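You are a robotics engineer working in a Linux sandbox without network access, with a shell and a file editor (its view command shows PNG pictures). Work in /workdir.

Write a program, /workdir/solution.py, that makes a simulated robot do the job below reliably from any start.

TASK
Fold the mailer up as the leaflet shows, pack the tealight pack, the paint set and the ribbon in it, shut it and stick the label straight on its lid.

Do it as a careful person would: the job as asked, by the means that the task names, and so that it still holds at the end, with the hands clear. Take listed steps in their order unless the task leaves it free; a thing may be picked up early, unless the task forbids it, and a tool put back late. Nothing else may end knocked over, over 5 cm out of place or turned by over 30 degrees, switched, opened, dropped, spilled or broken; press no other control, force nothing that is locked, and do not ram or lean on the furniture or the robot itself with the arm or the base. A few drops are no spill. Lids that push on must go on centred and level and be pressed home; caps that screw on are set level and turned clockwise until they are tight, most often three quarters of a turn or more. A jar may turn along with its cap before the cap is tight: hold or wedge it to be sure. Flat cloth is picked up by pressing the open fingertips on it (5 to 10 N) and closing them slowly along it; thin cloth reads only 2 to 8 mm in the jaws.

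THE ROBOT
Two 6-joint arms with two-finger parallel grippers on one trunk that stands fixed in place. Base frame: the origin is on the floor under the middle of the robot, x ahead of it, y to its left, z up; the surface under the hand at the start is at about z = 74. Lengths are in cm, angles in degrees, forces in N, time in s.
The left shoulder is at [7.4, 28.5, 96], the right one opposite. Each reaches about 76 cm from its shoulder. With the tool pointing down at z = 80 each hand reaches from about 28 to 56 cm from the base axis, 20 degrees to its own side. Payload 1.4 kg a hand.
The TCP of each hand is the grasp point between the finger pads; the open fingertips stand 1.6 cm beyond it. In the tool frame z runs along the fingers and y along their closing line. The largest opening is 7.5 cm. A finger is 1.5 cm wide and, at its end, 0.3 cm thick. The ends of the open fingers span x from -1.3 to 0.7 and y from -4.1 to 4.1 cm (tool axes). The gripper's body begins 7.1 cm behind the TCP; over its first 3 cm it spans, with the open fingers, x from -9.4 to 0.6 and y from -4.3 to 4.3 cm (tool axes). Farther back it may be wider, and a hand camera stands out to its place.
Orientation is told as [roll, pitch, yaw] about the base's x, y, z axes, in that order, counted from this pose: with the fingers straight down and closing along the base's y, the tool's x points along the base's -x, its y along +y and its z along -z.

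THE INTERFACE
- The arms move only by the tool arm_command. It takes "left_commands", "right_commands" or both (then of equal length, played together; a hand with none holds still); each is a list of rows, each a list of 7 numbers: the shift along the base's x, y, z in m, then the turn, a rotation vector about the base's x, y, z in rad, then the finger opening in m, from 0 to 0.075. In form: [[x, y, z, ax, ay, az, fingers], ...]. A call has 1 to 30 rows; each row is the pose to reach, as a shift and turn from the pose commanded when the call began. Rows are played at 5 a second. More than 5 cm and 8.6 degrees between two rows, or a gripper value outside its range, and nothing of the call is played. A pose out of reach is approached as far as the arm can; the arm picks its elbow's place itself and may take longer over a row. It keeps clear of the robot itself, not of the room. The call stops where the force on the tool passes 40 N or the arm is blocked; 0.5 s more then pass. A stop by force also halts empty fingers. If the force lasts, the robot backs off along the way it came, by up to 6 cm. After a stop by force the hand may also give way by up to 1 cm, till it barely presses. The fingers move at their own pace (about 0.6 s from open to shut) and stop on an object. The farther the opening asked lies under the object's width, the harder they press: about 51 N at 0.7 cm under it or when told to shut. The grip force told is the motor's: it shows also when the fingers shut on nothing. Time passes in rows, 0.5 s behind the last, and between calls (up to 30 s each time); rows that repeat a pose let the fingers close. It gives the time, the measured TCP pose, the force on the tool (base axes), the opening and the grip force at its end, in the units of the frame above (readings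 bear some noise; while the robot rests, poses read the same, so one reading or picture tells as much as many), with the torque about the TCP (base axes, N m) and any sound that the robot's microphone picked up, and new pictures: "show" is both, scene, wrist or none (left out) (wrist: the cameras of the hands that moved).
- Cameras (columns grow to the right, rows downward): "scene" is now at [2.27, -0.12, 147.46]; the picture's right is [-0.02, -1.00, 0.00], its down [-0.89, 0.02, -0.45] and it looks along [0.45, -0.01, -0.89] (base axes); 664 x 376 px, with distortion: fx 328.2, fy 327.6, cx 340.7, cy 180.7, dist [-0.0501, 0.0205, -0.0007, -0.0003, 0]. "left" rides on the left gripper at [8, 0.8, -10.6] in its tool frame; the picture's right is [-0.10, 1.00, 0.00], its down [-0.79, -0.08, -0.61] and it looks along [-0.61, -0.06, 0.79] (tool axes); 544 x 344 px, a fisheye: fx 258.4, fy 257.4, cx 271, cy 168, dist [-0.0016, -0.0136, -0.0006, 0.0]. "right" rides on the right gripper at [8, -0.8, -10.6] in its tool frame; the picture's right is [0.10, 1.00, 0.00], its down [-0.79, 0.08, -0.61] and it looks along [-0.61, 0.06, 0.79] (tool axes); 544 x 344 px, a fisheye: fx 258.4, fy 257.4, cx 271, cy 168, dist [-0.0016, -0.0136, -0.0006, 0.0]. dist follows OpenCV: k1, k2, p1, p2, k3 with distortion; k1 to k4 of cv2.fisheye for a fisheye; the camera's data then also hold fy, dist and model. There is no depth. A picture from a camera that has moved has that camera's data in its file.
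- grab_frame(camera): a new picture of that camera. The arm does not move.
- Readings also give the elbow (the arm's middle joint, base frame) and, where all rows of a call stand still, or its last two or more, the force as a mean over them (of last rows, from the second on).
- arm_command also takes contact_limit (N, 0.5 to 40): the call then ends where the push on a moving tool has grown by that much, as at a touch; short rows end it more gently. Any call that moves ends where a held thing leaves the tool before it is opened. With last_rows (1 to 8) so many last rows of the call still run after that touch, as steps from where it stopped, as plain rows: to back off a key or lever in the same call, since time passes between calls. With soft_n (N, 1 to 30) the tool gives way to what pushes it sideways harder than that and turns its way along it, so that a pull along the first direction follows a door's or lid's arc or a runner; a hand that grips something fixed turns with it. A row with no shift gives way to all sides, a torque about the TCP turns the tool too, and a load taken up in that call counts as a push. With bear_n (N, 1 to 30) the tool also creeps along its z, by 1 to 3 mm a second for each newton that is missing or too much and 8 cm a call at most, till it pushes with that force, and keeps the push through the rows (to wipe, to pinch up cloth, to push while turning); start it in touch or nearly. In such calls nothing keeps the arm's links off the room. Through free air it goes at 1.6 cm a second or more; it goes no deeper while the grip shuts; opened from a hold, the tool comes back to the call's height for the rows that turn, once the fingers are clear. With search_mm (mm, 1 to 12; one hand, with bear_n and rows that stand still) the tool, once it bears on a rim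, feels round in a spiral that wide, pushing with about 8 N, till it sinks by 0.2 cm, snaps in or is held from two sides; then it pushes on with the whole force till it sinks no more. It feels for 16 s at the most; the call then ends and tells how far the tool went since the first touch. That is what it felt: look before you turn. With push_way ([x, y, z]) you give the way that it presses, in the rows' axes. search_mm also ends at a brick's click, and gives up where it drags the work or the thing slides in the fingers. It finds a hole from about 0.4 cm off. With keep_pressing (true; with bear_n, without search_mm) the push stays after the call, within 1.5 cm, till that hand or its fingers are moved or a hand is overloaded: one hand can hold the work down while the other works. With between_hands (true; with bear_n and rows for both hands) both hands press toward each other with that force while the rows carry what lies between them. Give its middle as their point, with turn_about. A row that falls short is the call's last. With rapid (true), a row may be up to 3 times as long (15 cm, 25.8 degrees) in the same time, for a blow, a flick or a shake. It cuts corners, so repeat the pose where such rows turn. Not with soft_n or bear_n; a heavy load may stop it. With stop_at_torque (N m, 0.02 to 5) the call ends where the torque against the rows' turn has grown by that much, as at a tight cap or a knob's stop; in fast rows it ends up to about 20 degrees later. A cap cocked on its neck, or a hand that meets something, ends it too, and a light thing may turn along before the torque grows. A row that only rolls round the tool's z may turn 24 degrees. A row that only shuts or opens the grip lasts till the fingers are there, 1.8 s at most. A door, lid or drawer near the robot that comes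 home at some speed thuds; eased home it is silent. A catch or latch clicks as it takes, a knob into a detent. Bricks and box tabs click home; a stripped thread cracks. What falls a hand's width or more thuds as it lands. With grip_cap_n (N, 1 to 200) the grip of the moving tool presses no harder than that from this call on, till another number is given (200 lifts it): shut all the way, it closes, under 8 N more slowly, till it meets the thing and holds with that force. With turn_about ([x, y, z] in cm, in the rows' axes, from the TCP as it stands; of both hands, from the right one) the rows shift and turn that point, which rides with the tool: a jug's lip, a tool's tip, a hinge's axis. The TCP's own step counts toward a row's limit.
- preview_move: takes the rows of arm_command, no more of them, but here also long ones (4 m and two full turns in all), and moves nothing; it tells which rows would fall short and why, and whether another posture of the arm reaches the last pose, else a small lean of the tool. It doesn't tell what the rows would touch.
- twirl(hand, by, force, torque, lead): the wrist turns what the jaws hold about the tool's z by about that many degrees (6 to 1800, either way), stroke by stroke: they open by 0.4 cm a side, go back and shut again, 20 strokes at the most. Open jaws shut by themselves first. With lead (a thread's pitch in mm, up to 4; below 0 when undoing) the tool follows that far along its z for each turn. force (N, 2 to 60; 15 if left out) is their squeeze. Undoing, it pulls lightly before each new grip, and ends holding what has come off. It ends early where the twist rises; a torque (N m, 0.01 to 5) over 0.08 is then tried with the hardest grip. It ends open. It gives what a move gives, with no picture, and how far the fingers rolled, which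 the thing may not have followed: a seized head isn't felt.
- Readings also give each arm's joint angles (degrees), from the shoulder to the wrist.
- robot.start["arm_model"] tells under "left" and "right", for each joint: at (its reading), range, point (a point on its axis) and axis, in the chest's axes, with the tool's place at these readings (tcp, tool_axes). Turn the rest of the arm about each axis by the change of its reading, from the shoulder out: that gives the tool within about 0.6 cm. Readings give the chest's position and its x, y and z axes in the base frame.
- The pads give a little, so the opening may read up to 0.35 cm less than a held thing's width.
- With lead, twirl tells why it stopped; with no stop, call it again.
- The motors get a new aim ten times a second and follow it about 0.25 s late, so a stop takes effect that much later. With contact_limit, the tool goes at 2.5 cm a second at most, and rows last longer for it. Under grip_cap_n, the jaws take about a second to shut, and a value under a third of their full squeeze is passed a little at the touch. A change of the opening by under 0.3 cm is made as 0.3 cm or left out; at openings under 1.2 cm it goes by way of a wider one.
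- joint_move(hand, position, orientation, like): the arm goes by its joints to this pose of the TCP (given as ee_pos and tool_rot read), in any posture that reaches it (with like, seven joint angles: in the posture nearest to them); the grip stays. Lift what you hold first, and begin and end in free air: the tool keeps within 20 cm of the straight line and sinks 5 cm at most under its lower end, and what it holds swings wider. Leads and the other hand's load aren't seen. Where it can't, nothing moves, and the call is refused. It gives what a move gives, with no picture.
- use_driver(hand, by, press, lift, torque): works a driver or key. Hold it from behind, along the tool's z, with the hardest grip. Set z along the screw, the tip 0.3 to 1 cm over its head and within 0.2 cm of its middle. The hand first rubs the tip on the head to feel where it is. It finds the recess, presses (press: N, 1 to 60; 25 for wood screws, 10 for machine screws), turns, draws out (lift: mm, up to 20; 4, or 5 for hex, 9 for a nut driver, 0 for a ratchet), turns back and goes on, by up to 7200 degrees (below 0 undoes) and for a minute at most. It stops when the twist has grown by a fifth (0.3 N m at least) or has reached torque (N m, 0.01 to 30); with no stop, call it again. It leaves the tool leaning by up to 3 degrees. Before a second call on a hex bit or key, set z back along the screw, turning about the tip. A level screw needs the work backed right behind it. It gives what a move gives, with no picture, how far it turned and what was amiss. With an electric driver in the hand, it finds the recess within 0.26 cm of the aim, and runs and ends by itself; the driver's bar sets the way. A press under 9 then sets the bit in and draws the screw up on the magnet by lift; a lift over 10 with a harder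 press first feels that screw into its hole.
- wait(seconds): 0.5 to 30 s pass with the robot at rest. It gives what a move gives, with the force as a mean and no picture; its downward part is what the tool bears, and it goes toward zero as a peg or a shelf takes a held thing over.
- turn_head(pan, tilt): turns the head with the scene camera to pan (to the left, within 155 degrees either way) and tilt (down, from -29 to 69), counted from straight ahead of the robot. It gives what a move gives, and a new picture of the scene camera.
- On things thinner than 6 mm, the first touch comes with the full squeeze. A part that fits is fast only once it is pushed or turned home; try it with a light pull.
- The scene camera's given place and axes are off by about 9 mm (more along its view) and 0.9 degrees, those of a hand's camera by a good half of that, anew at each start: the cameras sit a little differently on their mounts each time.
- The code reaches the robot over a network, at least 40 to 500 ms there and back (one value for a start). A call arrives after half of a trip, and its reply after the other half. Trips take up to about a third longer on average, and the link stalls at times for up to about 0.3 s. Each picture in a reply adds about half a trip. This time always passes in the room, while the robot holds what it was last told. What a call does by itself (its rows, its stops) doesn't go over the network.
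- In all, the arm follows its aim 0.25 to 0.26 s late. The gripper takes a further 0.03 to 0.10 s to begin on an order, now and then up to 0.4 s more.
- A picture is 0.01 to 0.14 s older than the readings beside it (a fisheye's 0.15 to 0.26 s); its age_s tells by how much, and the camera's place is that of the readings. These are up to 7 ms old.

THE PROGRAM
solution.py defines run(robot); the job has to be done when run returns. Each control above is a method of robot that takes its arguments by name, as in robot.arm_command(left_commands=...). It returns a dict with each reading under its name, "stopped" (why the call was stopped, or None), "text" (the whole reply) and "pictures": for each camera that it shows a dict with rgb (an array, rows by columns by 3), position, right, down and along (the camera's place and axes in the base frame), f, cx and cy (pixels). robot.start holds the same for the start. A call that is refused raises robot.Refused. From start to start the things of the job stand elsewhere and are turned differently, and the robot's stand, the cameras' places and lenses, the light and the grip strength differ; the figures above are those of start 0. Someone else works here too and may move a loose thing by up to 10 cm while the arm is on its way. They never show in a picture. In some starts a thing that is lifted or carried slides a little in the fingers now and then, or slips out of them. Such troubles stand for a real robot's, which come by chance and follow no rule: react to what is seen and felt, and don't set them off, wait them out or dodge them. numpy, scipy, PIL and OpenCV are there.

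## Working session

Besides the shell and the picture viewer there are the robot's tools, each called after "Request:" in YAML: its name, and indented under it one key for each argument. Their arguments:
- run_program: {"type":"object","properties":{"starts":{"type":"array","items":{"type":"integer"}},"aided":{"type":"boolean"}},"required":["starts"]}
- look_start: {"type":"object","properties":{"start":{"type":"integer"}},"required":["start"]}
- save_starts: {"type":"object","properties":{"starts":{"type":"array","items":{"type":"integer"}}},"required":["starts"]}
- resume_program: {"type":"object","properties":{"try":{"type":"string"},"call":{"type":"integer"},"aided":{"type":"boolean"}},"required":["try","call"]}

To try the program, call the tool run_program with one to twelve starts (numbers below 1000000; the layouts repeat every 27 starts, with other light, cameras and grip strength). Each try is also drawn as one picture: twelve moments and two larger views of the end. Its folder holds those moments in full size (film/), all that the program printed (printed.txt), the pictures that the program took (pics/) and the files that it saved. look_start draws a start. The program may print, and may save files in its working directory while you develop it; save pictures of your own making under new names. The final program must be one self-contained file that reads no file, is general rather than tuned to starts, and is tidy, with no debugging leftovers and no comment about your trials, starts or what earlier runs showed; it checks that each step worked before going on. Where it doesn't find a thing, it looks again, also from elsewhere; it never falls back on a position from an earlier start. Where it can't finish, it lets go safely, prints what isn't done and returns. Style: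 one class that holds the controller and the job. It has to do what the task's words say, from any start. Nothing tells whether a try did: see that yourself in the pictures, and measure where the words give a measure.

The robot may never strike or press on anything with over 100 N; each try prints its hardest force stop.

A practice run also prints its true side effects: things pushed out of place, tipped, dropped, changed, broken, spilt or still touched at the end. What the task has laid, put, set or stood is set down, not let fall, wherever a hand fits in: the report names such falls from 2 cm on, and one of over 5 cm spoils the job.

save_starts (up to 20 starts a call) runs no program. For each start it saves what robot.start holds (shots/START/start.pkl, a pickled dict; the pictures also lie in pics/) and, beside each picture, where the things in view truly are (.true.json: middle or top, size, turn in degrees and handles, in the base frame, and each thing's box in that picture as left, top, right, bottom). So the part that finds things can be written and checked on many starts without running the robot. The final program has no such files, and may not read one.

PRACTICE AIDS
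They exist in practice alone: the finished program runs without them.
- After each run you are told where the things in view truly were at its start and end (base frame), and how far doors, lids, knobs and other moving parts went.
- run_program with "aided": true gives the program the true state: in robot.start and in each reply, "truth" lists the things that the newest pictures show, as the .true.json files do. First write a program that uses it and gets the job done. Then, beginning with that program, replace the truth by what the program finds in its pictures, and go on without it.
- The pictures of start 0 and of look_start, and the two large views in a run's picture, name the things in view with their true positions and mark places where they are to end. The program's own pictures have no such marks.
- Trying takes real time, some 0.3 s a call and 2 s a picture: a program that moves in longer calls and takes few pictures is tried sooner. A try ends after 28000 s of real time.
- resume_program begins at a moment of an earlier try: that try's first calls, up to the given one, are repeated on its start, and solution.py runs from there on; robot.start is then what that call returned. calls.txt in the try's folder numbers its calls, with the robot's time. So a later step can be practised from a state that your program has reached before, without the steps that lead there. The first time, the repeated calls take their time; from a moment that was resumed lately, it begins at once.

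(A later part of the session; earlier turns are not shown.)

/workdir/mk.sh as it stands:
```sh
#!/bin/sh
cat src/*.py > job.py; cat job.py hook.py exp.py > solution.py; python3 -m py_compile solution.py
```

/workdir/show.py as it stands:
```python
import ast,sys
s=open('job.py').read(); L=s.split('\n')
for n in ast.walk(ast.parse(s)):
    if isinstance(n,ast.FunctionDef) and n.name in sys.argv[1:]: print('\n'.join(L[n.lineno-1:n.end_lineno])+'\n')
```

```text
truly, at the start (base frame, cm): mailer middle [38.7, 3.9, 74.1], turned -107.0 degrees; tealight pack middle [48.5, -42.9, 75.9], turned 15.0 degrees; mailer inside top [39.1, 3.8, 74.3], turned -107.0 degrees; paint set middle [46.6, -34.1, 75.9], turned 8.0 degrees; ribbon middle [44.7, -25.3, 75.8], turned 12.0 degrees; label middle [49.2, 42.8, 81.5], turned -87.0 degrees; mailer front wall middle [30.3, 6.5, 74.1], turned to -0.0 degrees (shut 90.0, open 0.0); mailer right inner wall middle [32.9, -15.1, 74.1], turned to 0.0 degrees (shut 90.0, open 0.0); mailer left front ear middle [33.9, 17.9, 74.1], turned to -0.0 degrees (shut 90.0, open 0.0); mailer right wall top middle [33.9, -11.9, 74.1], turned to 0.0 degrees (shut 90.0, open 0.0); mailer right outer wall middle [34.9, -8.5, 74.1], turned to -0.0 degrees (shut 90.0, open 0.0); mailer left outer wall middle [42.5, 16.3, 74.1], turned to -0.0 degrees (shut 90.0, open 0.0); mailer right back ear middle [43.5, -10.1, 74.1], turned to 0.0 degrees (shut 90.0, open 0.0); mailer left wall top middle [43.5, 19.7, 74.1], turned to 0.0 degrees (shut 90.0, open 0.0); mailer right front ear middle [27.0, -5.0, 74.1], turned to -0.0 degrees (shut 90.0, open 0.0); mailer back wall middle [47.2, 1.3, 74.1], turned to -0.0 degrees (shut 90.0, open 0.0)
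truly, at the end (base frame, cm): label middle [37.9, -0.7, 80.4], turned -87.0 degrees; project board middle [46.6, -34.1, 74.4], turned 12.0 degrees; label feeder middle [54.2, 43.0, 77.7], turned -87.0 degrees; mailer right wall top middle [38.6, -10.0, 80.5], turned to 89.7 degrees (shut 90.0, open 0.0); mailer left wall top middle [37.9, 9.0, 80.4], turned to 90.9 degrees (shut 90.0, open 0.0); mailer right outer wall middle [38.6, -10.4, 77.3], turned to 89.6 degrees (shut 90.0, open 0.0); mailer right inner wall middle [38.6, -9.6, 77.4], turned to 89.6 degrees (shut 90.0, open 0.0); mailer right lid wing middle [38.7, -9.1, 77.9], turned to 92.2 degrees (shut 90.0, open 0.0); mailer left outer wall middle [37.9, 9.3, 77.3], turned to 89.6 degrees (shut 90.0, open 0.0); mailer left inner wall middle [37.9, 8.6, 77.3], turned to 88.4 degrees (shut 90.0, open 0.0); yellow t-shirt middle [66.7, -52.9, 77.4], its own corners (two of the hem, then the upper outer ends) [[76.4, -49.7, 74.3], [67.1, -49.4, 74.1], [59.8, -45.7, 74.4], [70.1, -62.5, 74.1]], the middle of its top edge [57.2, -57.0, 75.1], 23% lying open
truly, parts that move: mailer front wall turns from 90 (shut) to 0 (open) degrees: -0 at the start, -0 to 116.4 on the way, 89.2 at the end; mailer right inner wall turns from 90 (shut) to 0 (open) degrees: 0 at the start, 0 to 109.6 on the way, 89.6 at the end; mailer left front ear turns from 90 (shut) to 0 (open) degrees: -0 at the start, -0.4 to 172 on the way, 89.5 at the end; mailer right wall top turns from 90 (shut) to 0 (open) degrees: 0 at the start, 0 to 91.6 on the way, 89.7 at the end; mailer right outer wall turns from 90 (shut) to 0 (open) degrees: -0 at the start, -0.9 to 90.4 on the way, 89.6 at the end; mailer left outer wall turns from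 90 (shut) to 0 (open) degrees: -0 at the start, -0 to 90 on the way, 89.6 at the end; mailer right back ear turns from 90 (shut) to 0 (open) degrees: 0 at the start, -75.2 to 159.2 on the way, 89.5 at the end; mailer left wall top turns from 90 (shut) to 0 (open) degrees: 0 at the start, 0 to 97.9 on the way, 90.9 at the end
The mailer is folded, packed, shut and labelled.

start 186: the program ran to its end; ended at 1271 s after 973 calls; force stops 0; side effects: none; picture: runs/136_start186/film.png
truly, at the start (base frame, cm): mailer middle [36.1, 16.5, 74.1], turned -82.0 degrees; tealight pack middle [39.1, -14.9, 75.9], turned -171.0 degrees; mailer inside top [36.5, 16.6, 74.3], turned -82.0 degrees; paint set middle [40.1, -23.8, 75.9], turned -178.0 degrees; ribbon middle [41.1, -32.8, 75.8], turned -174.0 degrees; label middle [44.5, 46.0, 81.5], turned -90.0 degrees; mailer front wall middle [27.4, 15.3, 74.1], turned to 0.0 degrees (shut 90.0, open 0.0); mailer back wall middle [44.9, 17.7, 74.1], turned to -0.0 degrees (shut 90.0, open 0.0); mailer left outer wall middle [34.3, 29.4, 74.1], turned to -0.0 degrees (shut 90.0, open 0.0); mailer right inner wall middle [38.9, -3.2, 74.1], turned to 0.0 degrees (shut 90.0, open 0.0); mailer left front ear middle [25.9, 27.1, 74.1], turned to -0.0 degrees (shut 90.0, open 0.0); mailer right wall top middle [38.5, 0.2, 74.1], turned to 0.0 degrees (shut 90.0, open 0.0); mailer left back ear middle [43.0, 29.6, 74.1], turned to 0.0 degrees (shut 90.0, open 0.0); project board middle [40.1, -23.8, 74.4], turned -174.0 degrees; mailer left wall top middle [33.8, 32.8, 74.1], turned to 0.0 degrees (shut 90.0, open 0.0); mailer right outer wall middle [38.0, 3.6, 74.1], turned to -0.0 degrees (shut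 90.0, open 0.0)
truly, at the end (base frame, cm): label middle [39.6, 1.1, 80.4], turned -88.0 degrees; label feeder middle [49.5, 46.0, 77.7], turned -90.0 degrees; project board middle [40.1, -23.9, 74.4], turned -174.0 degrees; yellow t-shirt middle [61.7, -47.9, 77.4], its own corners (two of the hem, then the upper outer ends) [[71.4, -44.7, 74.3], [62.1, -44.4, 74.1], [54.8, -40.7, 74.4], [65.1, -57.5, 74.1]], the middle of its top edge [52.2, -52.0, 75.1], 23% lying open; mailer left wall top middle [39.2, 10.5, 80.4], turned to 91.0 degrees (shut 90.0, open 0.0); mailer left outer wall middle [39.2, 10.8, 77.3], turned to 89.6 degrees (shut 90.0, open 0.0); mailer right wall top middle [39.9, -8.5, 80.5], turned to 89.3 degrees (shut 90.0, open 0.0); mailer left inner wall middle [39.3, 10.1, 77.3], turned to 88.3 degrees (shut 90.0, open 0.0); mailer right outer wall middle [39.9, -8.9, 77.3], turned to 89.6 degrees (shut 90.0, open 0.0); mailer right inner wall middle [39.9, -8.2, 77.4], turned to 90.1 degrees (shut 90.0, open 0.0)
truly, parts that move: mailer front wall turns from 90 (shut) to 0 (open) degrees: 0 at the start, 0 to 115.3 on the way, 89.2 at the end; mailer back wall turns from 90 (shut) to 0 (open) degrees: -0 at the start, -0.2 to 156.8 on the way, 91.2 at the end; mailer left outer wall turns from 90 (shut) to 0 (open) degrees: -0 at the start, -0 to 90.4 on the way, 89.6 at the end; mailer right inner wall turns from 90 (shut) to 0 (open) degrees: 0 at the start, 0 to 105.9 on the way, 90.1 at the end; mailer left front ear turns from 90 (shut) to 0 (open) degrees: -0 at the start, -0.7 to 170.5 on the way, 89.5 at the end; mailer right wall top turns from 90 (shut) to 0 (open) degrees: 0 at the start, 0 to 97.8 on the way, 89.3 at the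 end; mailer left back ear turns from 90 (shut) to 0 (open) degrees: 0 at the start, -31.6 to 169 on the way, 89.5 at the end; mailer left wall top turns from 90 (shut) to 0 (open) degrees: 0 at the start, -0.8 to 98.1 on the way, 91 at the end
Trying to raise the back wall: the left hand can't reach [37. 25. 81.].
Trying to raise the back wall: the left hand can't reach [38. 25. 81.].
The mailer is folded, packed, shut and labelled.

start 187: the program ran to its end; ended at 1005 s after 881 calls; force stops 0; side effects: none; picture: runs/136_start187/film.png
truly, at the start (base frame, cm): mailer middle [32.3, 7.5, 74.1], turned -101.0 degrees; tealight pack middle [51.6, -28.2, 75.9], turned 91.0 degrees; mailer inside top [32.7, 7.4, 74.3], turned -101.0 degrees; paint set middle [42.6, -27.9, 75.9], turned 84.0 degrees; ribbon middle [33.6, -27.6, 75.8], turned 88.0 degrees; label middle [39.5, 41.0, 81.5], turned -90.0 degrees; mailer front wall middle [23.6, 9.1, 74.1], turned to 0.0 degrees (shut 90.0, open 0.0); mailer right inner wall middle [28.5, -12.1, 74.1], turned to 0.0 degrees (shut 90.0, open 0.0); mailer back wall middle [40.9, 5.8, 74.1], turned to -0.0 degrees (shut 90.0, open 0.0); project board middle [42.6, -27.9, 74.4], turned 88.0 degrees; mailer left outer wall middle [34.7, 20.2, 74.1], turned to -0.0 degrees (shut 90.0, open 0.0); mailer right wall top middle [29.2, -8.7, 74.1], turned to 0.0 degrees (shut 90.0, open 0.0); mailer left front ear middle [26.0, 20.9, 74.1], turned to -0.0 degrees (shut 90.0, open 0.0); mailer right back ear middle [38.5, -5.9, 74.1], turned to 0.0 degrees (shut 90.0, open 0.0); mailer left back ear middle [43.0, 17.6, 74.1], turned to 0.0 degrees (shut 90.0, open 0.0); mailer right outer wall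 middle [29.8, -5.3, 74.1], turned to -0.0 degrees (shut 90.0, open 0.0)
truly, at the end (base frame, cm): mailer middle [38.4, -1.2, 74.1], turned -90.0 degrees; label middle [38.7, -1.5, 80.4], turned -90.0 degrees; label feeder middle [44.5, 41.0, 77.7], turned -90.0 degrees; project board middle [42.6, -27.9, 74.4], turned 88.0 degrees; yellow t-shirt middle [56.7, -52.9, 77.4], its own corners (two of the hem, then the upper outer ends) [[66.4, -49.7, 74.3], [57.1, -49.4, 74.1], [49.8, -45.7, 74.4], [60.1, -62.5, 74.1]], the middle of its top edge [47.2, -57.0, 75.1], 23% lying open; mailer right wall top middle [38.3, -10.7, 80.5], turned to 90.4 degrees (shut 90.0, open 0.0); mailer right outer wall middle [38.3, -11.0, 77.3], turned to 89.6 degrees (shut 90.0, open 0.0); mailer right inner wall middle [38.3, -10.3, 77.3], turned to 88.9 degrees (shut 90.0, open 0.0); mailer right lid wing middle [38.4, -9.8, 77.9], turned to 92.9 degrees (shut 90.0, open 0.0); mailer left wall top middle [38.5, 8.3, 80.4], turned to 90.9 degrees (shut 90.0, open 0.0); mailer left outer wall middle [38.5, 8.7, 77.3], turned to 89.6 degrees (shut 90.0, open 0.0); mailer left inner wall middle [38.5, 8.0, 77.3], turned to 88.5 degrees (shut 90.0, open 0.0); mailer lid middle [38.4, -1.2, 80.2], turned to 91.2 degrees (shut 90.0, open 0.0)
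truly, parts that move: mailer front wall turns from 90 (shut) to 0 (open) degrees: 0 at the start, 0 to 117.8 on the way, 89.2 at the end; mailer right inner wall turns from 90 (shut) to 0 (open) degrees: 0 at the start, 0 to 105.3 on the way, 88.9 at the end; mailer back wall turns from 90 (shut) to 0 (open) degrees: -0 at the start, -0.2 to 162.3 on the way, 91.2 at the end; mailer left outer wall turns from 90 (shut) to 0 (open) degrees: -0 at the start, -0 to 90.4 on the way, 89.6 at the end; mailer right wall top turns from 90 (shut) to 0 (open) degrees: 0 at the start, 0 to 97.9 on the way, 90.4 at the end; mailer left front ear turns from 90 (shut) to 0 (open) degrees: -0 at the start, -0.5 to 170.4 on the way, 89.5 at the end; mailer right back ear turns from 90 (shut) to 0 (open) degrees: 0 at the start, -77.7 to 160.7 on the way, 89.5 at the end; mailer left back ear turns from 90 (shut) to 0 (open) degrees: 0 at the start, -41.8 to 171.8 on the way, 89.5 at the end
The mailer is folded, packed, shut and labelled.

start 189: the program ran to its end; ended at 830 s after 821 calls; force stops 0; side effects: none; picture: runs/136_start189/film.png
truly, at the start (base frame, cm): mailer middle [35.5, 4.3, 74.1], turned -86.0 degrees; tealight pack middle [34.2, -44.4, 75.9], turned -28.0 degrees; mailer inside top [35.9, 4.3, 74.3], turned -86.0 degrees; paint set middle [38.8, -36.7, 75.9], turned -35.0 degrees; ribbon middle [43.3, -28.9, 75.8], turned -31.0 degrees; label middle [44.5, 41.0, 81.5], turned -90.0 degrees; mailer front wall middle [26.8, 3.7, 74.1], turned to 0.0 degrees (shut 90.0, open 0.0); mailer left front ear middle [26.1, 15.7, 74.1], turned to -0.0 degrees (shut 90.0, open 0.0); mailer right front ear middle [27.7, -8.3, 74.1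], turned to -0.0 degrees (shut 90.0, open 0.0); mailer right inner wall middle [36.8, -15.6, 74.1], turned to 0.0 degrees (shut 90.0, open 0.0); mailer right wall top middle [36.6, -12.2, 74.1], turned to 0.0 degrees (shut 90.0, open 0.0); mailer right outer wall middle [36.4, -8.7, 74.1], turned to -0.0 degrees (shut 90.0, open 0.0); mailer left outer wall middle [34.6, 17.2, 74.1], turned to -0.0 degrees (shut 90.0, open 0.0); mailer left wall top middle [34.4, 20.7, 74.1], turned to 0.0 degrees (shut 90.0, open 0.0); mailer back wall middle [44.3, 4.9, 74.1], turned to -0.0 degrees (shut 90.0, open 0.0); mailer left inner wall middle [34.2, 24.1, 74.1], turned to 0.0 degrees (shut 90.0, open 0.0)
truly, at the end (base frame, cm): label middle [38.0, -1.8, 80.4], turned -92.0 degrees; project board middle [38.8, -36.7, 74.4], turned -31.0 degrees; label feeder middle [49.5, 41.0, 77.7], turned -90.0 degrees; mailer right wall top middle [38.2, -10.9, 80.5], turned to 88.4 degrees (shut 90.0, open 0.0); mailer right outer wall middle [38.2, -11.3, 77.3], turned to 89.6 degrees (shut 90.0, open 0.0); mailer right inner wall middle [38.2, -10.5, 77.4], turned to 91.0 degrees (shut 90.0, open 0.0); mailer left wall top middle [38.1, 8.1, 80.4], turned to 91.5 degrees (shut 90.0, open 0.0); yellow t-shirt middle [61.7, -52.9, 77.4], its own corners (two of the hem, then the upper outer ends) [[71.4, -49.7, 74.3], [62.1, -49.4, 74.1], [54.8, -45.7, 74.4], [65.1, -62.5, 74.1]], the middle of its top edge [52.2, -57.0, 75.1], 23% lying open; mailer left outer wall middle [38.1, 8.4, 77.3], turned to 89.6 degrees (shut 90.0, open 0.0); mailer left inner wall middle [38.1, 7.7, 77.3], turned to 87.8 degrees (shut 90.0, open 0.0)
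truly, parts that move: mailer front wall turns from 90 (shut) to 0 (open) degrees: 0 at the start, 0 to 114.6 on the way, 89.2 at the end; mailer left front ear turns from 90 (shut) to 0 (open) degrees: -0 at the start, -0.8 to 170.1 on the way, 89.5 at the end; mailer right front ear turns from 90 (shut) to 0 (open) degrees: -0 at the start, -0 to 169.5 on the way, 89.5 at the end; mailer right inner wall turns from 90 (shut) to 0 (open) degrees: 0 at the start, 0 to 111.3 on the way, 91 at the end; mailer right wall top turns from 90 (shut) to 0 (open) degrees: 0 at the start, 0 to 97.7 on the way, 88.4 at the end; mailer right outer wall turns from 90 (shut) to 0 (open) degrees: -0 at the start, -0 to 90.4 on the way, 89.6 at the end; mailer left outer wall turns from 90 (shut) to 0 (open) degrees: -0 at the start, -0 to 90.4 on the way, 89.6 at the end; mailer left wall top turns from 90 (shut) to 0 (open) degrees: 0 at the start, 0 to 97.8 on the way, 91.5 at the end
The mailer is folded, packed, shut and labelled.

start 190: the program ran to its end; ended at 857 s after 810 calls; force stops 0; side effects: none; picture: runs/136_start190/film.png
truly, at the start (base frame, cm): mailer middle [35.9, -2.0, 74.1], turned -92.0 degrees; tealight pack middle [41.2, -49.8, 75.9], turned 4.0 degrees; mailer inside top [36.3, -2.0, 74.3], turned -92.0 degrees; paint set middle [40.9, -40.8, 75.9], turned -3.0 degrees; ribbon middle [40.7, -31.8, 75.8], turned 1.0 degrees; label middle [44.5, 36.0, 81.5], turned -90.0 degrees; mailer left front ear middle [27.7, 10.3, 74.1], turned to -0.0 degrees (shut 90.0, open 0.0); mailer front wall middle [27.2, -1.7, 74.1], turned to 0.0 degrees (shut 90.0, open 0.0); mailer left outer wall middle [36.4, 11.0, 74.1], turned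 to -0.0 degrees (shut 90.0, open 0.0); mailer left wall top middle [36.5, 14.5, 74.1], turned to 0.0 degrees (shut 90.0, open 0.0); mailer left inner wall middle [36.6, 17.9, 74.1], turned to 0.0 degrees (shut 90.0, open 0.0); mailer left back ear middle [45.0, 9.7, 74.1], turned to 0.0 degrees (shut 90.0, open 0.0); mailer right front ear middle [26.9, -13.7, 74.1], turned to -0.0 degrees (shut 90.0, open 0.0); mailer back wall middle [44.7, -2.3, 74.1], turned to -0.0 degrees (shut 90.0, open 0.0); mailer right outer wall middle [35.5, -15.0, 74.1], turned to -0.0 degrees (shut 90.0, open 0.0); mailer right wall top middle [35.4, -18.5, 74.1], turned to 0.0 degrees (shut 90.0, open 0.0)
truly, at the end (base frame, cm): mailer middle [38.7, -0.2, 74.1], turned -91.0 degrees; label middle [38.2, -0.5, 80.4], turned -91.0 degrees; project board middle [41.0, -40.8, 74.4], turned 1.0 degrees; label feeder middle [49.5, 36.0, 77.7], turned -90.0 degrees; mailer right wall top middle [38.6, -9.8, 80.4], turned to 90.9 degrees (shut 90.0, open 0.0); mailer left wall top middle [38.8, 9.3, 80.4], turned to 90.8 degrees (shut 90.0, open 0.0); mailer right outer wall middle [38.6, -10.1, 77.3], turned to 89.6 degrees (shut 90.0, open 0.0); mailer left outer wall middle [38.8, 9.6, 77.3], turned to 89.6 degrees (shut 90.0, open 0.0); mailer right inner wall middle [38.6, -9.4, 77.3], turned to 88.4 degrees (shut 90.0, open 0.0); mailer right lid wing middle [38.7, -8.8, 77.9], turned to 93.1 degrees (shut 90.0, open 0.0); yellow t-shirt middle [61.7, -57.9, 77.4], its own corners (two of the hem, then the upper outer ends) [[71.4, -54.7, 74.3], [62.1, -54.4, 74.1], [54.8, -50.7, 74.4], [65.1, -67.5, 74.1]], the middle of its top edge [52.2, -62.0, 75.1], 23% lying open; mailer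 left inner wall middle [38.8, 8.9, 77.3], turned to 88.6 degrees (shut 90.0, open 0.0)
truly, parts that move: mailer left front ear turns from 90 (shut) to 0 (open) degrees: -0 at the start, -0.5 to 171 on the way, 89.5 at the end; mailer front wall turns from 90 (shut) to 0 (open) degrees: 0 at the start, 0 to 115.3 on the way, 89.2 at the end; mailer left outer wall turns from 90 (shut) to 0 (open) degrees: -0 at the start, -0 to 90.1 on the way, 89.6 at the end; mailer left wall top turns from 90 (shut) to 0 (open) degrees: 0 at the start, 0 to 98.1 on the way, 90.8 at the end; mailer left inner wall turns from 90 (shut) to 0 (open) degrees: 0 at the start, 0 to 111 on the way, 88.6 at the end; mailer left back ear turns from 90 (shut) to 0 (open) degrees: 0 at the start, -41.8 to 171.7 on the way, 89.5 at the end; mailer right front ear turns from 90 (shut) to 0 (open) degrees: -0 at the start, -0 to 170.8 on the way, 89.5 at the end; mailer back wall turns from 90 (shut) to 0 (open) degrees: -0 at the start, -0.2 to 162.2 on the way, 91.2 at the end
The mailer is folded, packed, shut and labelled.

start 191: the program ran to its end; ended at 588 s after 496 calls; force stops 0; side effects: none; picture: runs/136_start191/film.png
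truly, at the start (base frame, cm): mailer middle [42.1, -15.1, 74.1], turned -64.0 degrees; tealight pack middle [37.3, -41.8, 75.9], turned -108.0 degrees; mailer inside top [42.4, -14.9, 74.3], turned -64.0 degrees; paint set middle [45.7, -44.9, 75.9], turned -115.0 degrees; ribbon middle [54.1, -48.1, 75.8], turned -111.0 degrees; label middle [49.5, 26.0, 81.5], turned -90.0 degrees; mailer left inner wall middle [33.3, 2.8, 74.1], turned to 0.0 degrees (shut 90.0, open 0.0); mailer left wall top middle [34.8, -0.3, 74.1], turned to 0.0 degrees (shut 90.0, open 0.0); mailer left front ear middle [29.0, -8.1, 74.1], turned to -0.0 degrees (shut 90.0, open 0.0); mailer left outer wall middle [36.4, -3.4, 74.1], turned to -0.0 degrees (shut 90.0, open 0.0); mailer left back ear middle [44.6, -0.5, 74.1], turned to 0.0 degrees (shut 90.0, open 0.0); mailer front wall middle [34.2, -19.0, 74.1], turned to 0.0 degrees (shut 90.0, open 0.0); mailer right front ear middle [39.6, -29.7, 74.1], turned to -0.0 degrees (shut 90.0, open 0.0); mailer back wall middle [50.0, -11.2, 74.1], turned to -0.0 degrees (shut 90.0, open 0.0); mailer left lid wing middle [52.9, 2.5, 74.1], turned to 0.0 degrees (shut 90.0, open 0.0); project board middle [45.7, -44.9, 74.4], turned -111.0 degrees
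truly, at the end (base frame, cm): mailer middle [40.7, 7.9, 74.1], turned -90.0 degrees; tealight pack middle [37.3, -41.8, 75.9], turned -108.0 degrees; mailer inside top [41.1, 7.9, 74.3], turned -90.0 degrees; paint set middle [45.7, -44.9, 75.9], turned -115.0 degrees; ribbon middle [54.1, -48.1, 75.8], turned -111.0 degrees; label middle [49.5, 26.0, 81.5], turned -90.0 degrees; project board middle [45.7, -44.9, 74.4], turned -111.0 degrees; mailer left inner wall middle [40.7, 27.8, 74.3], turned to 0.9 degrees (shut 90.0, open 0.0); mailer left wall top middle [40.7, 24.4, 74.2], turned to 0.8 degrees (shut 90.0, open 0.0); mailer left lid wing middle [47.8, 18.9, 85.8], turned to 1.4 degrees (shut 90.0, open 0.0); mailer left front ear middle [37.6, 17.3, 77.2], turned to 91.2 degrees (shut 90.0, open 0.0); mailer left outer wall middle [40.7, 20.9, 74.2], turned to 0.3 degrees (shut 90.0, open 0.0); mailer left back ear middle [47.8, 19.5, 77.2], turned to -33.5 degrees (shut 90.0, open 0.0); label feeder middle [54.5, 26.0, 77.7], turned -90.0 degrees; mailer tuck flap middle [49.9, 7.9, 93.8], turned to 1.2 degrees (shut 90.0, open 0.0); mailer front wall middle [35.1, 7.9, 77.3], turned to 90.2 degrees (shut 90.0, open 0.0)
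truly, parts that move: mailer left inner wall turns from 90 (shut) to 0 (open) degrees: 0 at the start, 0 to 7.8 on the way, 0.9 at the end; mailer left wall top turns from 90 (shut) to 0 (open) degrees: 0 at the start, 0 to 13.2 on the way, 0.8 at the end; mailer left front ear turns from 90 (shut) to 0 (open) degrees: -0 at the start, -0.6 to 168.6 on the way, 91.2 at the end; mailer left outer wall turns from 90 (shut) to 0 (open) degrees: -0 at the start, -0 to 2.5 on the way, 0.3 at the end; mailer left back ear turns from 90 (shut) to 0 (open) degrees: 0 at the start, -76.2 to 1.4 on the way, -33.5 at the end; mailer front wall turns from 90 (shut) to 0 (open) degrees: 0 at the start, 0 to 117.6 on the way, 90.2 at the end; mailer right front ear turns from 90 (shut) to 0 (open) degrees: -0 at the start, -0 to 169.8 on the way, 89.5 at the end; mailer back wall turns from 90 (shut) to 0 (open) degrees: -0 at the start, -0.2 to 162.2 on the way, 89.8 at the end
Trying to fold the left back ear in: it doesn't stay bent.
Trying to fold the left back ear in: it doesn't stay bent.
Trying to fold the left back ear in: it doesn't stay bent.
Not done: fold the left back ear in; roll the left side wall over; pack the three things; fold the left wing in; bend the tuck flap; fold the right wing in; shut the lid; stick the label on.

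start 192: the program ran to its end; ended at 971 s after 804 calls; force stops 0; side effects: none; picture: runs/136_start192/film.png
truly, at the start (base frame, cm): mailer middle [40.9, -13.1, 74.1], turned -109.0 degrees; tealight pack middle [53.2, -40.7, 75.9], turned 104.0 degrees; mailer inside top [41.3, -13.2, 74.3], turned -109.0 degrees; paint set middle [44.3, -42.4, 75.9], turned 97.0 degrees; ribbon middle [35.5, -44.1, 75.8], turned 101.0 degrees; label middle [49.5, 31.0, 81.5], turned -90.0 degrees; mailer right inner wall middle [34.3, -31.9, 74.1], turned to 0.0 degrees (shut 90.0, open 0.0); mailer right wall top middle [35.5, -28.6, 74.1], turned to 0.0 degrees (shut 90.0, open 0.0); mailer right outer wall middle [36.6, -25.3, 74.1], turned to -0.0 degrees (shut 90.0, open 0.0); mailer right front ear middle [28.8, -21.5, 74.1], turned to -0.0 degrees (shut 90.0, open 0.0); label feeder middle [54.5, 31.0, 77.7], turned -90.0 degrees; mailer right back ear middle [45.1, -27.3, 74.1], turned to 0.0 degrees (shut 90.0, open 0.0); project board middle [44.3, -42.4, 74.4], turned 101.0 degrees; mailer front wall middle [32.7, -10.2, 74.1], turned to 0.0 degrees (shut 90.0, open 0.0); mailer right lid wing middle [53.8, -29.3, 74.1], turned to 0.0 degrees (shut 90.0, open 0.0); mailer back wall middle [49.3, -16.0, 74.1], turned to -0.0 degrees (shut 90.0, open 0.0)
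truly, at the end (base frame, cm): mailer middle [39.0, -5.1, 74.1], turned -88.0 degrees; label middle [39.0, -5.0, 80.4], turned -88.0 degrees; project board middle [44.3, -42.4, 74.4], turned 101.0 degrees; mailer right wall top middle [39.3, -14.6, 80.4], turned to 90.7 degrees (shut 90.0, open 0.0); label feeder middle [54.5, 31.0, 77.7], turned -90.0 degrees; mailer right outer wall middle [39.3, -14.9, 77.3], turned to 89.6 degrees (shut 90.0, open 0.0); mailer right inner wall middle [39.3, -14.2, 77.3], turned to 88.6 degrees (shut 90.0, open 0.0); mailer right lid wing middle [39.4, -13.7, 77.9], turned to 92.1 degrees (shut 90.0, open 0.0); mailer lid middle [39.0, -5.1, 80.2], turned to 91.2 degrees (shut 90.0, open 0.0); mailer front wall middle [33.3, -5.3, 77.3], turned to 89.2 degrees (shut 90.0, open 0.0); mailer left wall top middle [38.7, 4.4, 80.4], turned to 90.5 degrees (shut 90.0, open 0.0); mailer left outer wall middle [38.7, 4.8, 77.3], turned to 89.6 degrees (shut 90.0, open 0.0); mailer back wall middle [44.6, -4.9, 77.3], turned to 91.2 degrees (shut 90.0, open 0.0); mailer left inner wall middle [38.7, 4.0, 77.3], turned to 88.8 degrees (shut 90.0, open 0.0); mailer left lid wing middle [38.8, 3.4, 77.9], turned to 94.3 degrees (shut 90.0, open 0.0)
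truly, parts that move: mailer right inner wall turns from 90 (shut) to 0 (open) degrees: 0 at the start, 0 to 111.3 on the way, 88.6 at the end; mailer right wall top turns from 90 (shut) to 0 (open) degrees: 0 at the start, 0 to 97.9 on the way, 90.7 at the end; mailer right outer wall turns from 90 (shut) to 0 (open) degrees: -0 at the start, -0 to 90.3 on the way, 89.6 at the end; mailer right front ear turns from 90 (shut) to 0 (open) degrees: -0 at the start, -0 to 170.8 on the way, 89.5 at the end; mailer right back ear turns from 90 (shut) to 0 (open) degrees: 0 at the start, -75.7 to 156.8 on the way, 89.5 at the end; mailer front wall turns from 90 (shut) to 0 (open) degrees: 0 at the start, 0 to 115.9 on the way, 89.2 at the end; mailer right lid wing turns from 90 (shut) to 0 (open) degrees: 0 at the start, -16.9 to 172 on the way, 92.1 at the end; mailer back wall turns from 90 (shut) to 0 (open) degrees: -0 at the start, -0.2 to 161.7 on the way, 91.2 at the end
The mailer is folded, packed, shut and labelled.

start 193: the program ran to its end; ended at 255 s after 239 calls; force stops 1, the hardest at 40 N; side effects: none; picture: runs/136_start193/film.png
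truly, at the start (base frame, cm): mailer middle [34.2, 2.3, 74.1], turned -89.0 degrees; tealight pack middle [30.3, -36.1, 75.9], turned -77.0 degrees; mailer inside top [34.6, 2.3, 74.3], turned -89.0 degrees; paint set middle [39.2, -34.6, 75.9], turned -84.0 degrees; ribbon middle [48.1, -33.1, 75.8], turned -80.0 degrees; label middle [39.5, 36.0, 81.5], turned -90.0 degrees; mailer right inner wall middle [34.4, -17.6, 74.1], turned to 0.0 degrees (shut 90.0, open 0.0); mailer right wall top middle [34.4, -14.2, 74.1], turned to 0.0 degrees (shut 90.0, open 0.0); mailer front wall middle [25.5, 2.2, 74.1], turned to 0.0 degrees (shut 90.0, open 0.0); project board middle [39.2, -34.6, 74.4], turned -80.0 degrees; mailer right outer wall middle [34.4, -10.7, 74.1], turned to -0.0 degrees (shut 90.0, open 0.0); mailer left front ear middle [25.5, 14.2, 74.1], turned to -0.0 degrees (shut 90.0, open 0.0); mailer right front ear middle [25.7, -9.8, 74.1], turned to -0.0 degrees (shut 90.0, open 0.0); mailer left outer wall middle [34.1, 15.3, 74.1], turned to -0.0 degrees (shut 90.0, open 0.0); mailer right back ear middle [43.0, -9.6, 74.1], turned to 0.0 degrees (shut 90.0, open 0.0); mailer back wall middle [43.1, 2.4, 74.1], turned to -0.0 degrees (shut 90.0, open 0.0)
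truly, at the end (base frame, cm): mailer middle [44.8, 3.1, 75.0], turned -94.0 degrees; tealight pack middle [30.3, -36.1, 75.9], turned -77.0 degrees; mailer inside top [45.2, 3.1, 75.3], turned -94.0 degrees; paint set middle [39.2, -34.6, 75.9], turned -84.0 degrees; ribbon middle [48.1, -33.1, 75.8], turned -80.0 degrees; label middle [39.5, 36.0, 81.5], turned -90.0 degrees; label feeder middle [44.5, 36.0, 77.7], turned -90.0 degrees; project board middle [39.2, -34.6, 74.4], turned -80.0 degrees; mailer left inner wall middle [46.1, 23.0, 75.2], turned to -0.0 degrees (shut 90.0, open 0.0); mailer left wall top middle [45.9, 19.6, 75.1], turned to 0.0 degrees (shut 90.0, open 0.0); mailer left front ear middle [37.0, 15.6, 74.2], turned to 0.0 degrees (shut 90.0, open 0.0); mailer right inner wall middle [43.5, -16.8, 75.2], turned to -0.0 degrees (shut 90.0, open 0.0); yellow t-shirt middle [56.7, -57.9, 77.4], its own corners (two of the hem, then the upper outer ends) [[66.4, -54.7, 74.3], [57.1, -54.4, 74.1], [49.8, -50.7, 74.4], [60.1, -67.5, 74.1]], the middle of its top edge [47.2, -62.0, 75.1], 23% lying open; mailer left outer wall middle [45.7, 16.1, 75.1], turned to 0.8 degrees (shut 90.0, open 0.0); mailer right wall top middle [43.8, -13.3, 75.1], turned to -0.0 degrees (shut 90.0, open 0.0); mailer right front ear middle [35.5, -8.3, 74.2], turned to 0.1 degrees (shut 90.0, open 0.0)
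truly, parts that move: mailer right inner wall turns from 90 (shut) to 0 (open) degrees: 0 at the start, 0 to 0 on the way, -0 at the end; mailer right wall top turns from 90 (shut) to 0 (open) degrees: 0 at the start, 0 to 0 on the way, -0 at the end; mailer front wall turns from 90 (shut) to 0 (open) degrees: 0 at the start, 0 to 10.6 on the way, 10.6 at the end; mailer right outer wall turns from 90 (shut) to 0 (open) degrees: -0 at the start, -0 to 1.2 on the way, 0.9 at the end; mailer left front ear turns from 90 (shut) to 0 (open) degrees: -0 at the start, -0 to -0 on the way, 0 at the end; mailer right front ear turns from 90 (shut) to 0 (open) degrees: -0 at the start, -0 to 0.1 on the way, 0.1 at the end; mailer left outer wall turns from 90 (shut) to 0 (open) degrees: -0 at the start, -0 to 1.1 on the way, 0.8 at the end; mailer right back ear turns from 90 (shut) to 0 (open) degrees: 0 at the start, 0 to 0 on the way, 0 at the end
Trying to raise the front wall: the front wall's edge can't be lifted.
Trying to raise the front wall: the mailer doesn't look as it should.
Trying to raise the front wall: the mailer doesn't look as it should.
Not done: raise the front wall; fold the right front ear in; raise the back wall; fold the right back ear in; set the back wall upright; roll the right side wall over; change hands; fold the left front ear in; fold the left back ear in; roll the left side wall over; pack the three things; fold the left wing in; bend the tuck flap; fold the right wing in; shut the lid; stick the label on.

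start 208: the program ran to its end; ended at 1080 s after 860 calls; force stops 0; side effects: none; picture: runs/136_start208/film.png
truly, at the start (base frame, cm): mailer middle [32.4, -11.7, 74.1], turned -71.0 degrees; tealight pack middle [30.7, -48.8, 75.9], turned -56.0 degrees; mailer inside top [32.8, -11.6, 74.3], turned -71.0 degrees; paint set middle [38.4, -44.1, 75.9], turned -63.0 degrees; ribbon middle [46.1, -39.4, 75.8], turned -59.0 degrees; label middle [39.2, 31.0, 81.5], turned -88.0 degrees; mailer right front ear middle [28.2, -25.9, 74.1], turned to -0.0 degrees (shut 90.0, open 0.0); mailer right inner wall middle [39.0, -30.5, 74.1], turned to 0.0 degrees (shut 90.0, open 0.0); mailer left outer wall middle [28.1, 0.5, 74.1], turned to -0.0 degrees (shut 90.0, open 0.0); mailer right wall top middle [37.9, -27.3, 74.1], turned to 0.0 degrees (shut 90.0, open 0.0); mailer left wall top middle [26.9, 3.8, 74.1], turned to 0.0 degrees (shut 90.0, open 0.0); mailer left front ear middle [20.2, -3.3, 74.1], turned to -0.0 degrees (shut 90.0, open 0.0); mailer right outer wall middle [36.7, -24.0, 74.1], turned to -0.0 degrees (shut 90.0, open 0.0); project board middle [38.4, -44.1, 74.4], turned -59.0 degrees; mailer left inner wall middle [25.8, 7.0, 74.1], turned to 0.0 degrees (shut 90.0, open 0.0); mailer left back ear middle [36.6, 2.4, 74.1], turned to 0.0 degrees (shut 90.0, open 0.0)
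truly, at the end (base frame, cm): mailer middle [37.7, -6.1, 74.1], turned -89.0 degrees; label middle [38.0, -6.2, 80.4], turned -90.0 degrees; project board middle [38.4, -44.1, 74.4], turned -59.0 degrees; label feeder middle [44.2, 31.2, 77.7], turned -88.0 degrees; mailer right wall top middle [37.8, -15.7, 80.5], turned to 89.4 degrees (shut 90.0, open 0.0); mailer right outer wall middle [37.8, -16.0, 77.3], turned to 89.6 degrees (shut 90.0, open 0.0); mailer right inner wall middle [37.8, -15.3, 77.4], turned to 89.9 degrees (shut 90.0, open 0.0); mailer right lid wing middle [37.9, -14.7, 77.9], turned to 93.7 degrees (shut 90.0, open 0.0); yellow t-shirt middle [56.7, -62.9, 77.4], its own corners (two of the hem, then the upper outer ends) [[66.4, -59.7, 74.3], [57.1, -59.4, 74.1], [49.8, -55.7, 74.4], [60.1, -72.5, 74.1]], the middle of its top edge [47.2, -67.0, 75.1], 23% lying open; mailer lid middle [37.7, -6.1, 80.2], turned to 91.2 degrees (shut 90.0, open 0.0); mailer front wall middle [32.0, -6.2, 77.3], turned to 89.3 degrees (shut 90.0, open 0.0); mailer left wall top middle [37.5, 3.4, 80.4], turned to 90.6 degrees (shut 90.0, open 0.0); mailer back wall middle [43.3, -6.1, 77.3], turned to 91.1 degrees (shut 90.0, open 0.0); mailer left outer wall middle [37.5, 3.7, 77.3], turned to 89.6 degrees (shut 90.0, open 0.0); mailer left inner wall middle [37.5, 3.0, 77.3], turned to 88.8 degrees (shut 90.0, open 0.0)
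truly, parts that move: mailer right front ear turns from 90 (shut) to 0 (open) degrees: -0 at the start, -0 to 171 on the way, 89.5 at the end; mailer right inner wall turns from 90 (shut) to 0 (open) degrees: 0 at the start, 0 to 104.2 on the way, 89.9 at the end; mailer left outer wall turns from 90 (shut) to 0 (open) degrees: -0 at the start, -0 to 90.4 on the way, 89.6 at the end; mailer right wall top turns from 90 (shut) to 0 (open) degrees: 0 at the start, 0 to 97.8 on the way, 89.4 at the end; mailer left wall top turns from 90 (shut) to 0 (open) degrees: 0 at the start, 0 to 98.3 on the way, 90.6 at the end; mailer left front ear turns from 90 (shut) to 0 (open) degrees: -0 at the start, -0.6 to 167.8 on the way, 89.5 at the end; mailer right outer wall turns from 90 (shut) to 0 (open) degrees: -0 at the start, -0 to 90.4 on the way, 89.6 at the end; mailer left inner wall turns from 90 (shut) to 0 (open) degrees: 0 at the start, 0 to 109.6 on the way, 88.8 at the end
The mailer is folded, packed, shut and labelled.
```

```bash
cd /workdir && ls runs/136_start193/film runs/136_start191/film | tr '\n' ' '; python show.py lift_front_edge fold_front slide_blank carry 2>/dev/null
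```

```text
runs/136_start191/film: 00_0s.png 01_80s.png 02_159s.png 03_275s.png 04_319s.png 05_368s.png 06_395s.png 07_433s.png 08_461s.png 09_520s.png 10_547s.png 11_588s.png  runs/136_start193/film: 00_0s.png 01_18s.png 02_56s.png 03_73s.png 04_75s.png 05_88s.png 06_124s.png 07_145s.png 08_170s.png 09_206s.png 10_243s.png 11_255s.png     def slide_blank(self):
        """Presses the open fingers on the blank and slides it, turned as it is, till its front wall is within reach."""
        x, y, yaw = self.box
        if x > max(38.8 + 0.3 * max(y - 6, 0), self.nearest - 1.5) and self.front_hand(self.box)[1] > 0:
            return
        spots = [[ahead, np.clip(y, -9, 9), yaw] for ahead in (40, 41, 42)]
        goal = self.choose_place(ROOM_BLANK, next((spot for spot in spots if self.front_hand(spot)[1] > 0), spots[0]))
        for _ in range(3):
            if np.linalg.norm((goal - self.box)[:2]) < 1.2:
                return
            touches = {hand: waypoint([1, 0, CARD] - 0.65 * rot[:, 0], rot, 7.5, -5 * UP)
                       for hand in HANDS for rot in [lean(hand, 90, 30, 0)]}
            hand = max(HANDS, key=lambda hand: self.margin(hand, *(self.placed(touches[hand], box)
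                                                                   for box in (self.box, goal))))
            arm, touch = self.arms[hand], touches[hand]
            self.approach(hand, beside(touch, 8 * UP, free=True))
            self.work(hand, [beside(touch, UP), {**touch, "step": 1}])
            arm.held_box = self.box
            for _ in range(6):
                miss = (goal - self.box) * [1, 1, 0]
                if np.linalg.norm(miss) < 0.5:
                    break
                arm.held_box = arm.held_box + miss * min(1.3, 4 / np.linalg.norm(miss))
                self.work(hand, touch, step=1.2, rest=3)
                self.locate()
            arm.held_box = None
            self.work(hand, [touch, beside(touch, UP), beside(touch, 8 * UP)])
            self.stand_by(hand)
            self.locate()
        raise RuntimeError("the blank didn't slide to its place")

    def lift_front_edge(self, hand, tilt, squeeze):
        """Nips the flat front wall between its edge and the base and tilts it up; tells whether it came."""
        top = next((angle for angle in (51, 47, 43)
                    if self.margin(hand, self.placed(self.straddle(hand, angle), self.box)) > 0.5), 39)
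        flat = self.straddle(hand, tilt, span=7.2, grip=7.4)
        self.approach(hand, beside(flat, 7 * UP, free=True), "front")
        self.work(hand, beside(flat, 1.5 * UP))
        self.settle(hand)
        self.work(hand, [{**flat, "step": 0.7}, self.straddle(hand, tilt, 20, span=7.2, grip=7.4)])
        self.work(hand, [dict(grip=6.9), dict(rows=2), self.straddle(hand, tilt + 1.5, 24, grip=6.9, rows=2)],
                  grip_cap_n=squeeze)
        self.work(hand, dict(grip=0), rest=5)
        self.work(hand, [self.straddle(hand, angle, 24, min(28, 10 + 2 * angle), rows=3)
                         for angle in np.linspace(3, top, 8)], rest=10)
        lifted = self.width(hand) > 5
        self.work(hand, self.straddle(hand, top, 10, grip=7.5), rest=4)
        self.work(hand, [self.straddle(hand, top, grip=7.5), beside(self.straddle(hand, 30, grip=7.5), 5 * UP)],
                  grip_cap_n=200)
        self.angles["front"] = 25 if lifted else 8
        self.locate("front")
        return self.angles["front"] > 15

    def carry(self, hand, hold):
        """The hand that has the mailer in this hold carries it to its place, and again if it has slid or slipped."""
        arm, goal = self.arms[hand], self.place
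        hold = beside(hold, (self.local(self.where(hand)) - hold["tip"]) * UP)
        for _ in range(3):
            if (abs(self.place - self.box) < [0.8, 1.2, 3]).all() or self.width(hand) < 0.12:
                break
            lifted = beside(hold, 0.5 * UP, step=1.2)
            self.work(hand, lifted)
            self.box, arm.held_box = self.place, goal
            self.work(hand, lifted, rest=2)
            self.settle(hand)
            self.work(hand, {**hold, "push": -6 * UP}, rest=2)
            self.locate()
            goal = goal + np.clip(self.place - self.box, [-2, -2, -6], [2, 2, 6])
        if self.width(hand) < 0.12:
            raise RuntimeError("the mailer slipped out of the fingers")

    def fold_front(self):
        """Bends the front wall so far that it can be held by its faces."""
        yaw = -3 * max(self.nearest - 39.5, 0)
        self.place = self.choose_place(ROOM_RIGHT, [39.5, np.clip(self.box[1], -1, 3), yaw], 1.1)
        for tilt, squeeze in ((-5, 13), (-6, 16), (-4, 11)):
            self.locate("front")
            self.slide_blank()
            hand = self.front_hand(self.box)[0]
            self.stand_by(*HANDS)
            bent = (self.angles["front"] > 15 or self.lift_front_edge(hand, tilt, squeeze)) and self.bend_front(hand)
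            if hand == "right" or not bent:
                self.stand_by(hand)
            if bent:
                self.locate("front")
                return
        raise RuntimeError("the front wall's edge can't be lifted")
```

View /workdir/runs/136_start193/film.png

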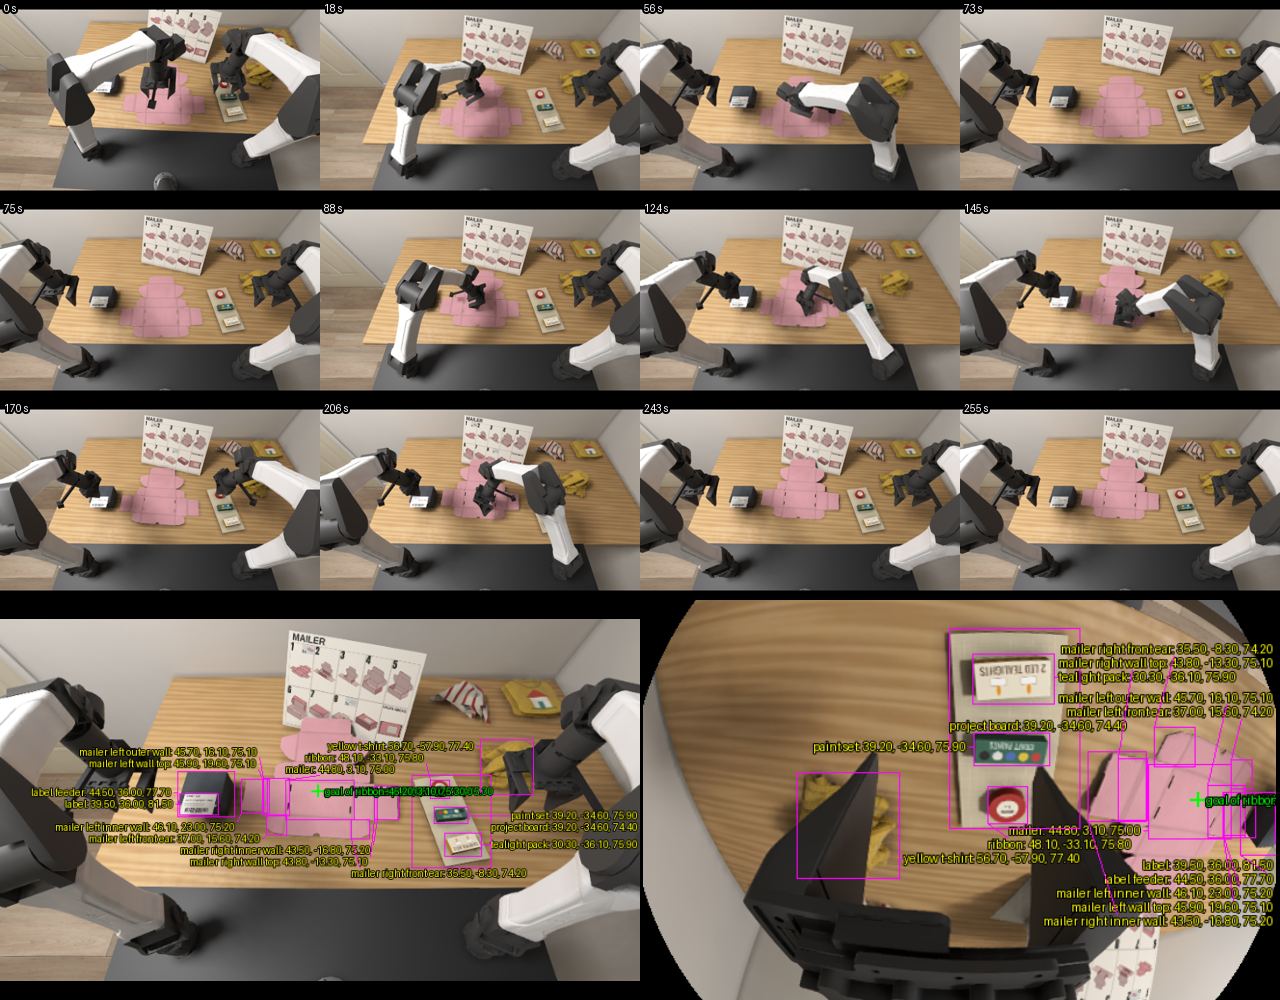

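```bash
cd /workdir && printf "UNTIL='lside'\n" > exp.py && ./mk.sh && python show.py fold_back_ear bend_front straddle front_axes front_hand hold_front
```

```text
    def front_hand(self, box):
        """The hand that can best raise the front wall of a blank that lies there, and how far that is within reach."""
        def margin(hand):
            goals = [self.placed(goal, box) for goal in (
                self.straddle(hand, -5, 24, grip=7.4), self.pinch(hand, 50, station=4), self.straddle(hand, 43),
                self.pinch(hand, 120, station=4))]
            return min(self.margin(hand, *goals), np.inf if self.clear_of_trunk(hand, goals[:2]) else -0.1)

        return max(((hand, margin(hand)) for hand in HANDS), key=lambda item: item[1])

    def front_axes(hand, angle):
        """The ways up the front wall, into the mailer and along the crease away from that hand."""
        return np.array([[-cos(angle), 0, sin(angle)], [sin(angle), 0, cos(angle)], [0, -SIDE[hand], 0]])

    def straddle(self, hand, angle, press=0, lift=0, span=6.8, **more):
        """One finger stands on the base just behind the front crease, the other at the front wall's edge."""
        up, into, along = self.front_axes(hand, angle)
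        rot, heel = facing(along * sin(25) - into * cos(25), -along), [-5.05, 0, CARD] - 4 * along
        tip, force = heel + up * span / 2 - 0.65 * rot[:, 0], [3 if lift else 0, 0, -press]
        return waypoint(tip, rot, push=np.r_[force, np.cross(heel - tip, force) + [0, lift, 0]], **more)

    def bend_front(self, hand):
        """Takes the lifted front wall between the fingers and bends it well over; tells whether it was caught."""
        def pinch(*args, **more):
            return self.pinch(hand, *args, station=4, **more)

        slope = np.clip(self.angles["front"] + 29, 48, 60)
        under = -0.8 * self.front_axes(hand, slope)[1]
        self.work(hand, [pinch(70, height=10, grip=5.4), beside(pinch(slope, height=7.3, grip=5.4), 1.4 * under),
                         beside(pinch(slope, height=3.5, grip=5.4), under, step=1)])
        self.work(hand, pinch(slope, 2, 20, 3.5, rows=5), rest=5)
        pinched = self.width(hand) > 0.12
        if pinched:
            self.work(hand, [pinch(angle, 6, 30, 3.5) for angle in range(65, 121, 5)], rest=3)
            self.work(hand, [pinch(angle, 0, 0, 3.8) for angle in (110, 100, 90)])
            self.angles["front"], height = 90, self.where(hand)[2] - TABLE
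            self.locate()
            self.carry(hand, pinch(90))
            self.work(hand, [pinch(angle, 2, 0, height) for angle in (90, 78, 70, 64)])
            self.angles["front"] = 62
        self.release_front(hand, 62, 4)
        return pinched

    def hold_front(self):
        """The left hand takes the front wall, unless it has it, and holds it upright on the table at its place."""
        for _ in range(3):
            if self.arms["left"].held_box is not None:
                break
            self.approach("left", self.pinch("left", max(self.angles["front"], 75), height=13, grip=3, free=True))
            angle = self.angles["front"]
            self.work("left", self.pinch("left", angle, height=7.3, grip=3))
            self.settle("left")
            self.work("left", [self.pinch("left", angle, grip=3, step=1.5), dict(grip=0, rows=2)], rest=3)
            if 0.12 < self.width("left") < 0.7:
                self.arms["left"].held_box, self.angles["front"] = self.box, 90
                self.work("left", [self.pinch("left", to, 6, 18 * (angle < 80)) for to in np.linspace(angle, 90, 3)])
            else:
                self.release_front("left", angle)
        if self.arms["left"].held_box is None:
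            raise RuntimeError("the front wall can't be held")
        self.locate()
        self.carry("left", self.pinch("left", 90))
        self.work("left", self.pinch("left", 87, 10, 16))

    def fold_back_ear(self, hand):
        """Swings the ear forward from behind, then takes a new hold to push it round to the inside."""
        ear, side = hand + "_back_ear", SIDE[hand]

        def swing(angle, force=0):
            yaw, out, back, u, v, gap = (np.interp(angle, [-25, 5, 50, 90], keys) for keys in (
                [0, -10, -15, -15], [55, 52, 52, 56], [0, 0, 3, 8], [7.1, 7.1, 7.5, 8], [11.9, 12.4, 13.1, 13.25],
                [1.2, 1.1, 1, 0.9]))
            return self.poke(ear, u, v * side, {"back": 89, ear: angle}, lean(hand, yaw, out, back), gap, force)

        def push(angle, force=0):
            out, back, u, wall, gap = (np.interp(angle, [20, 60, 90, 120, 150], keys) for keys in (
                [30, 28, 25, 22, 20], [28, 25, 22, 22, 22], [9, 9, 8.8, 8.4, 7.8], [88, 88, 86, 82, 79],
                [1.5, 1.7, 1.6, 1, 0.5]))
            return self.poke(ear, u, 13.25 * side, {"back": wall, ear: angle}, lean(hand, 100, out, back), gap, force)

        behind = {**swing(-25), "tip": np.array([10.8, 12 * side, 1.7])}
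        self.steady_for(hand)
        self.approach(hand, beside(behind, [-3, 8 * side, 12], free=True), "lid")
        self.work(hand, [beside(behind, [0, 3.5 * side, 9]), beside(behind, [0, side, 2.5]), behind,
                         *(swing(angle, 0.5 + angle / 70) for angle in (-20, 5, 25, 45, 65, 85))], rest=2)
        self.work(hand, [swing(60), swing(30), beside(swing(20), [0, 2.5 * side, 8]), backed(push(20), 9), push(20)])
        self.work(hand, [push(angle, 1 + angle / 70) for angle in (40, 60, 75, 90, 105, 120, 135, 150)], rest=8)
        self.work(hand, [*map(push, (130, 110, 90, 70)), backed(push(70), 8)])
```

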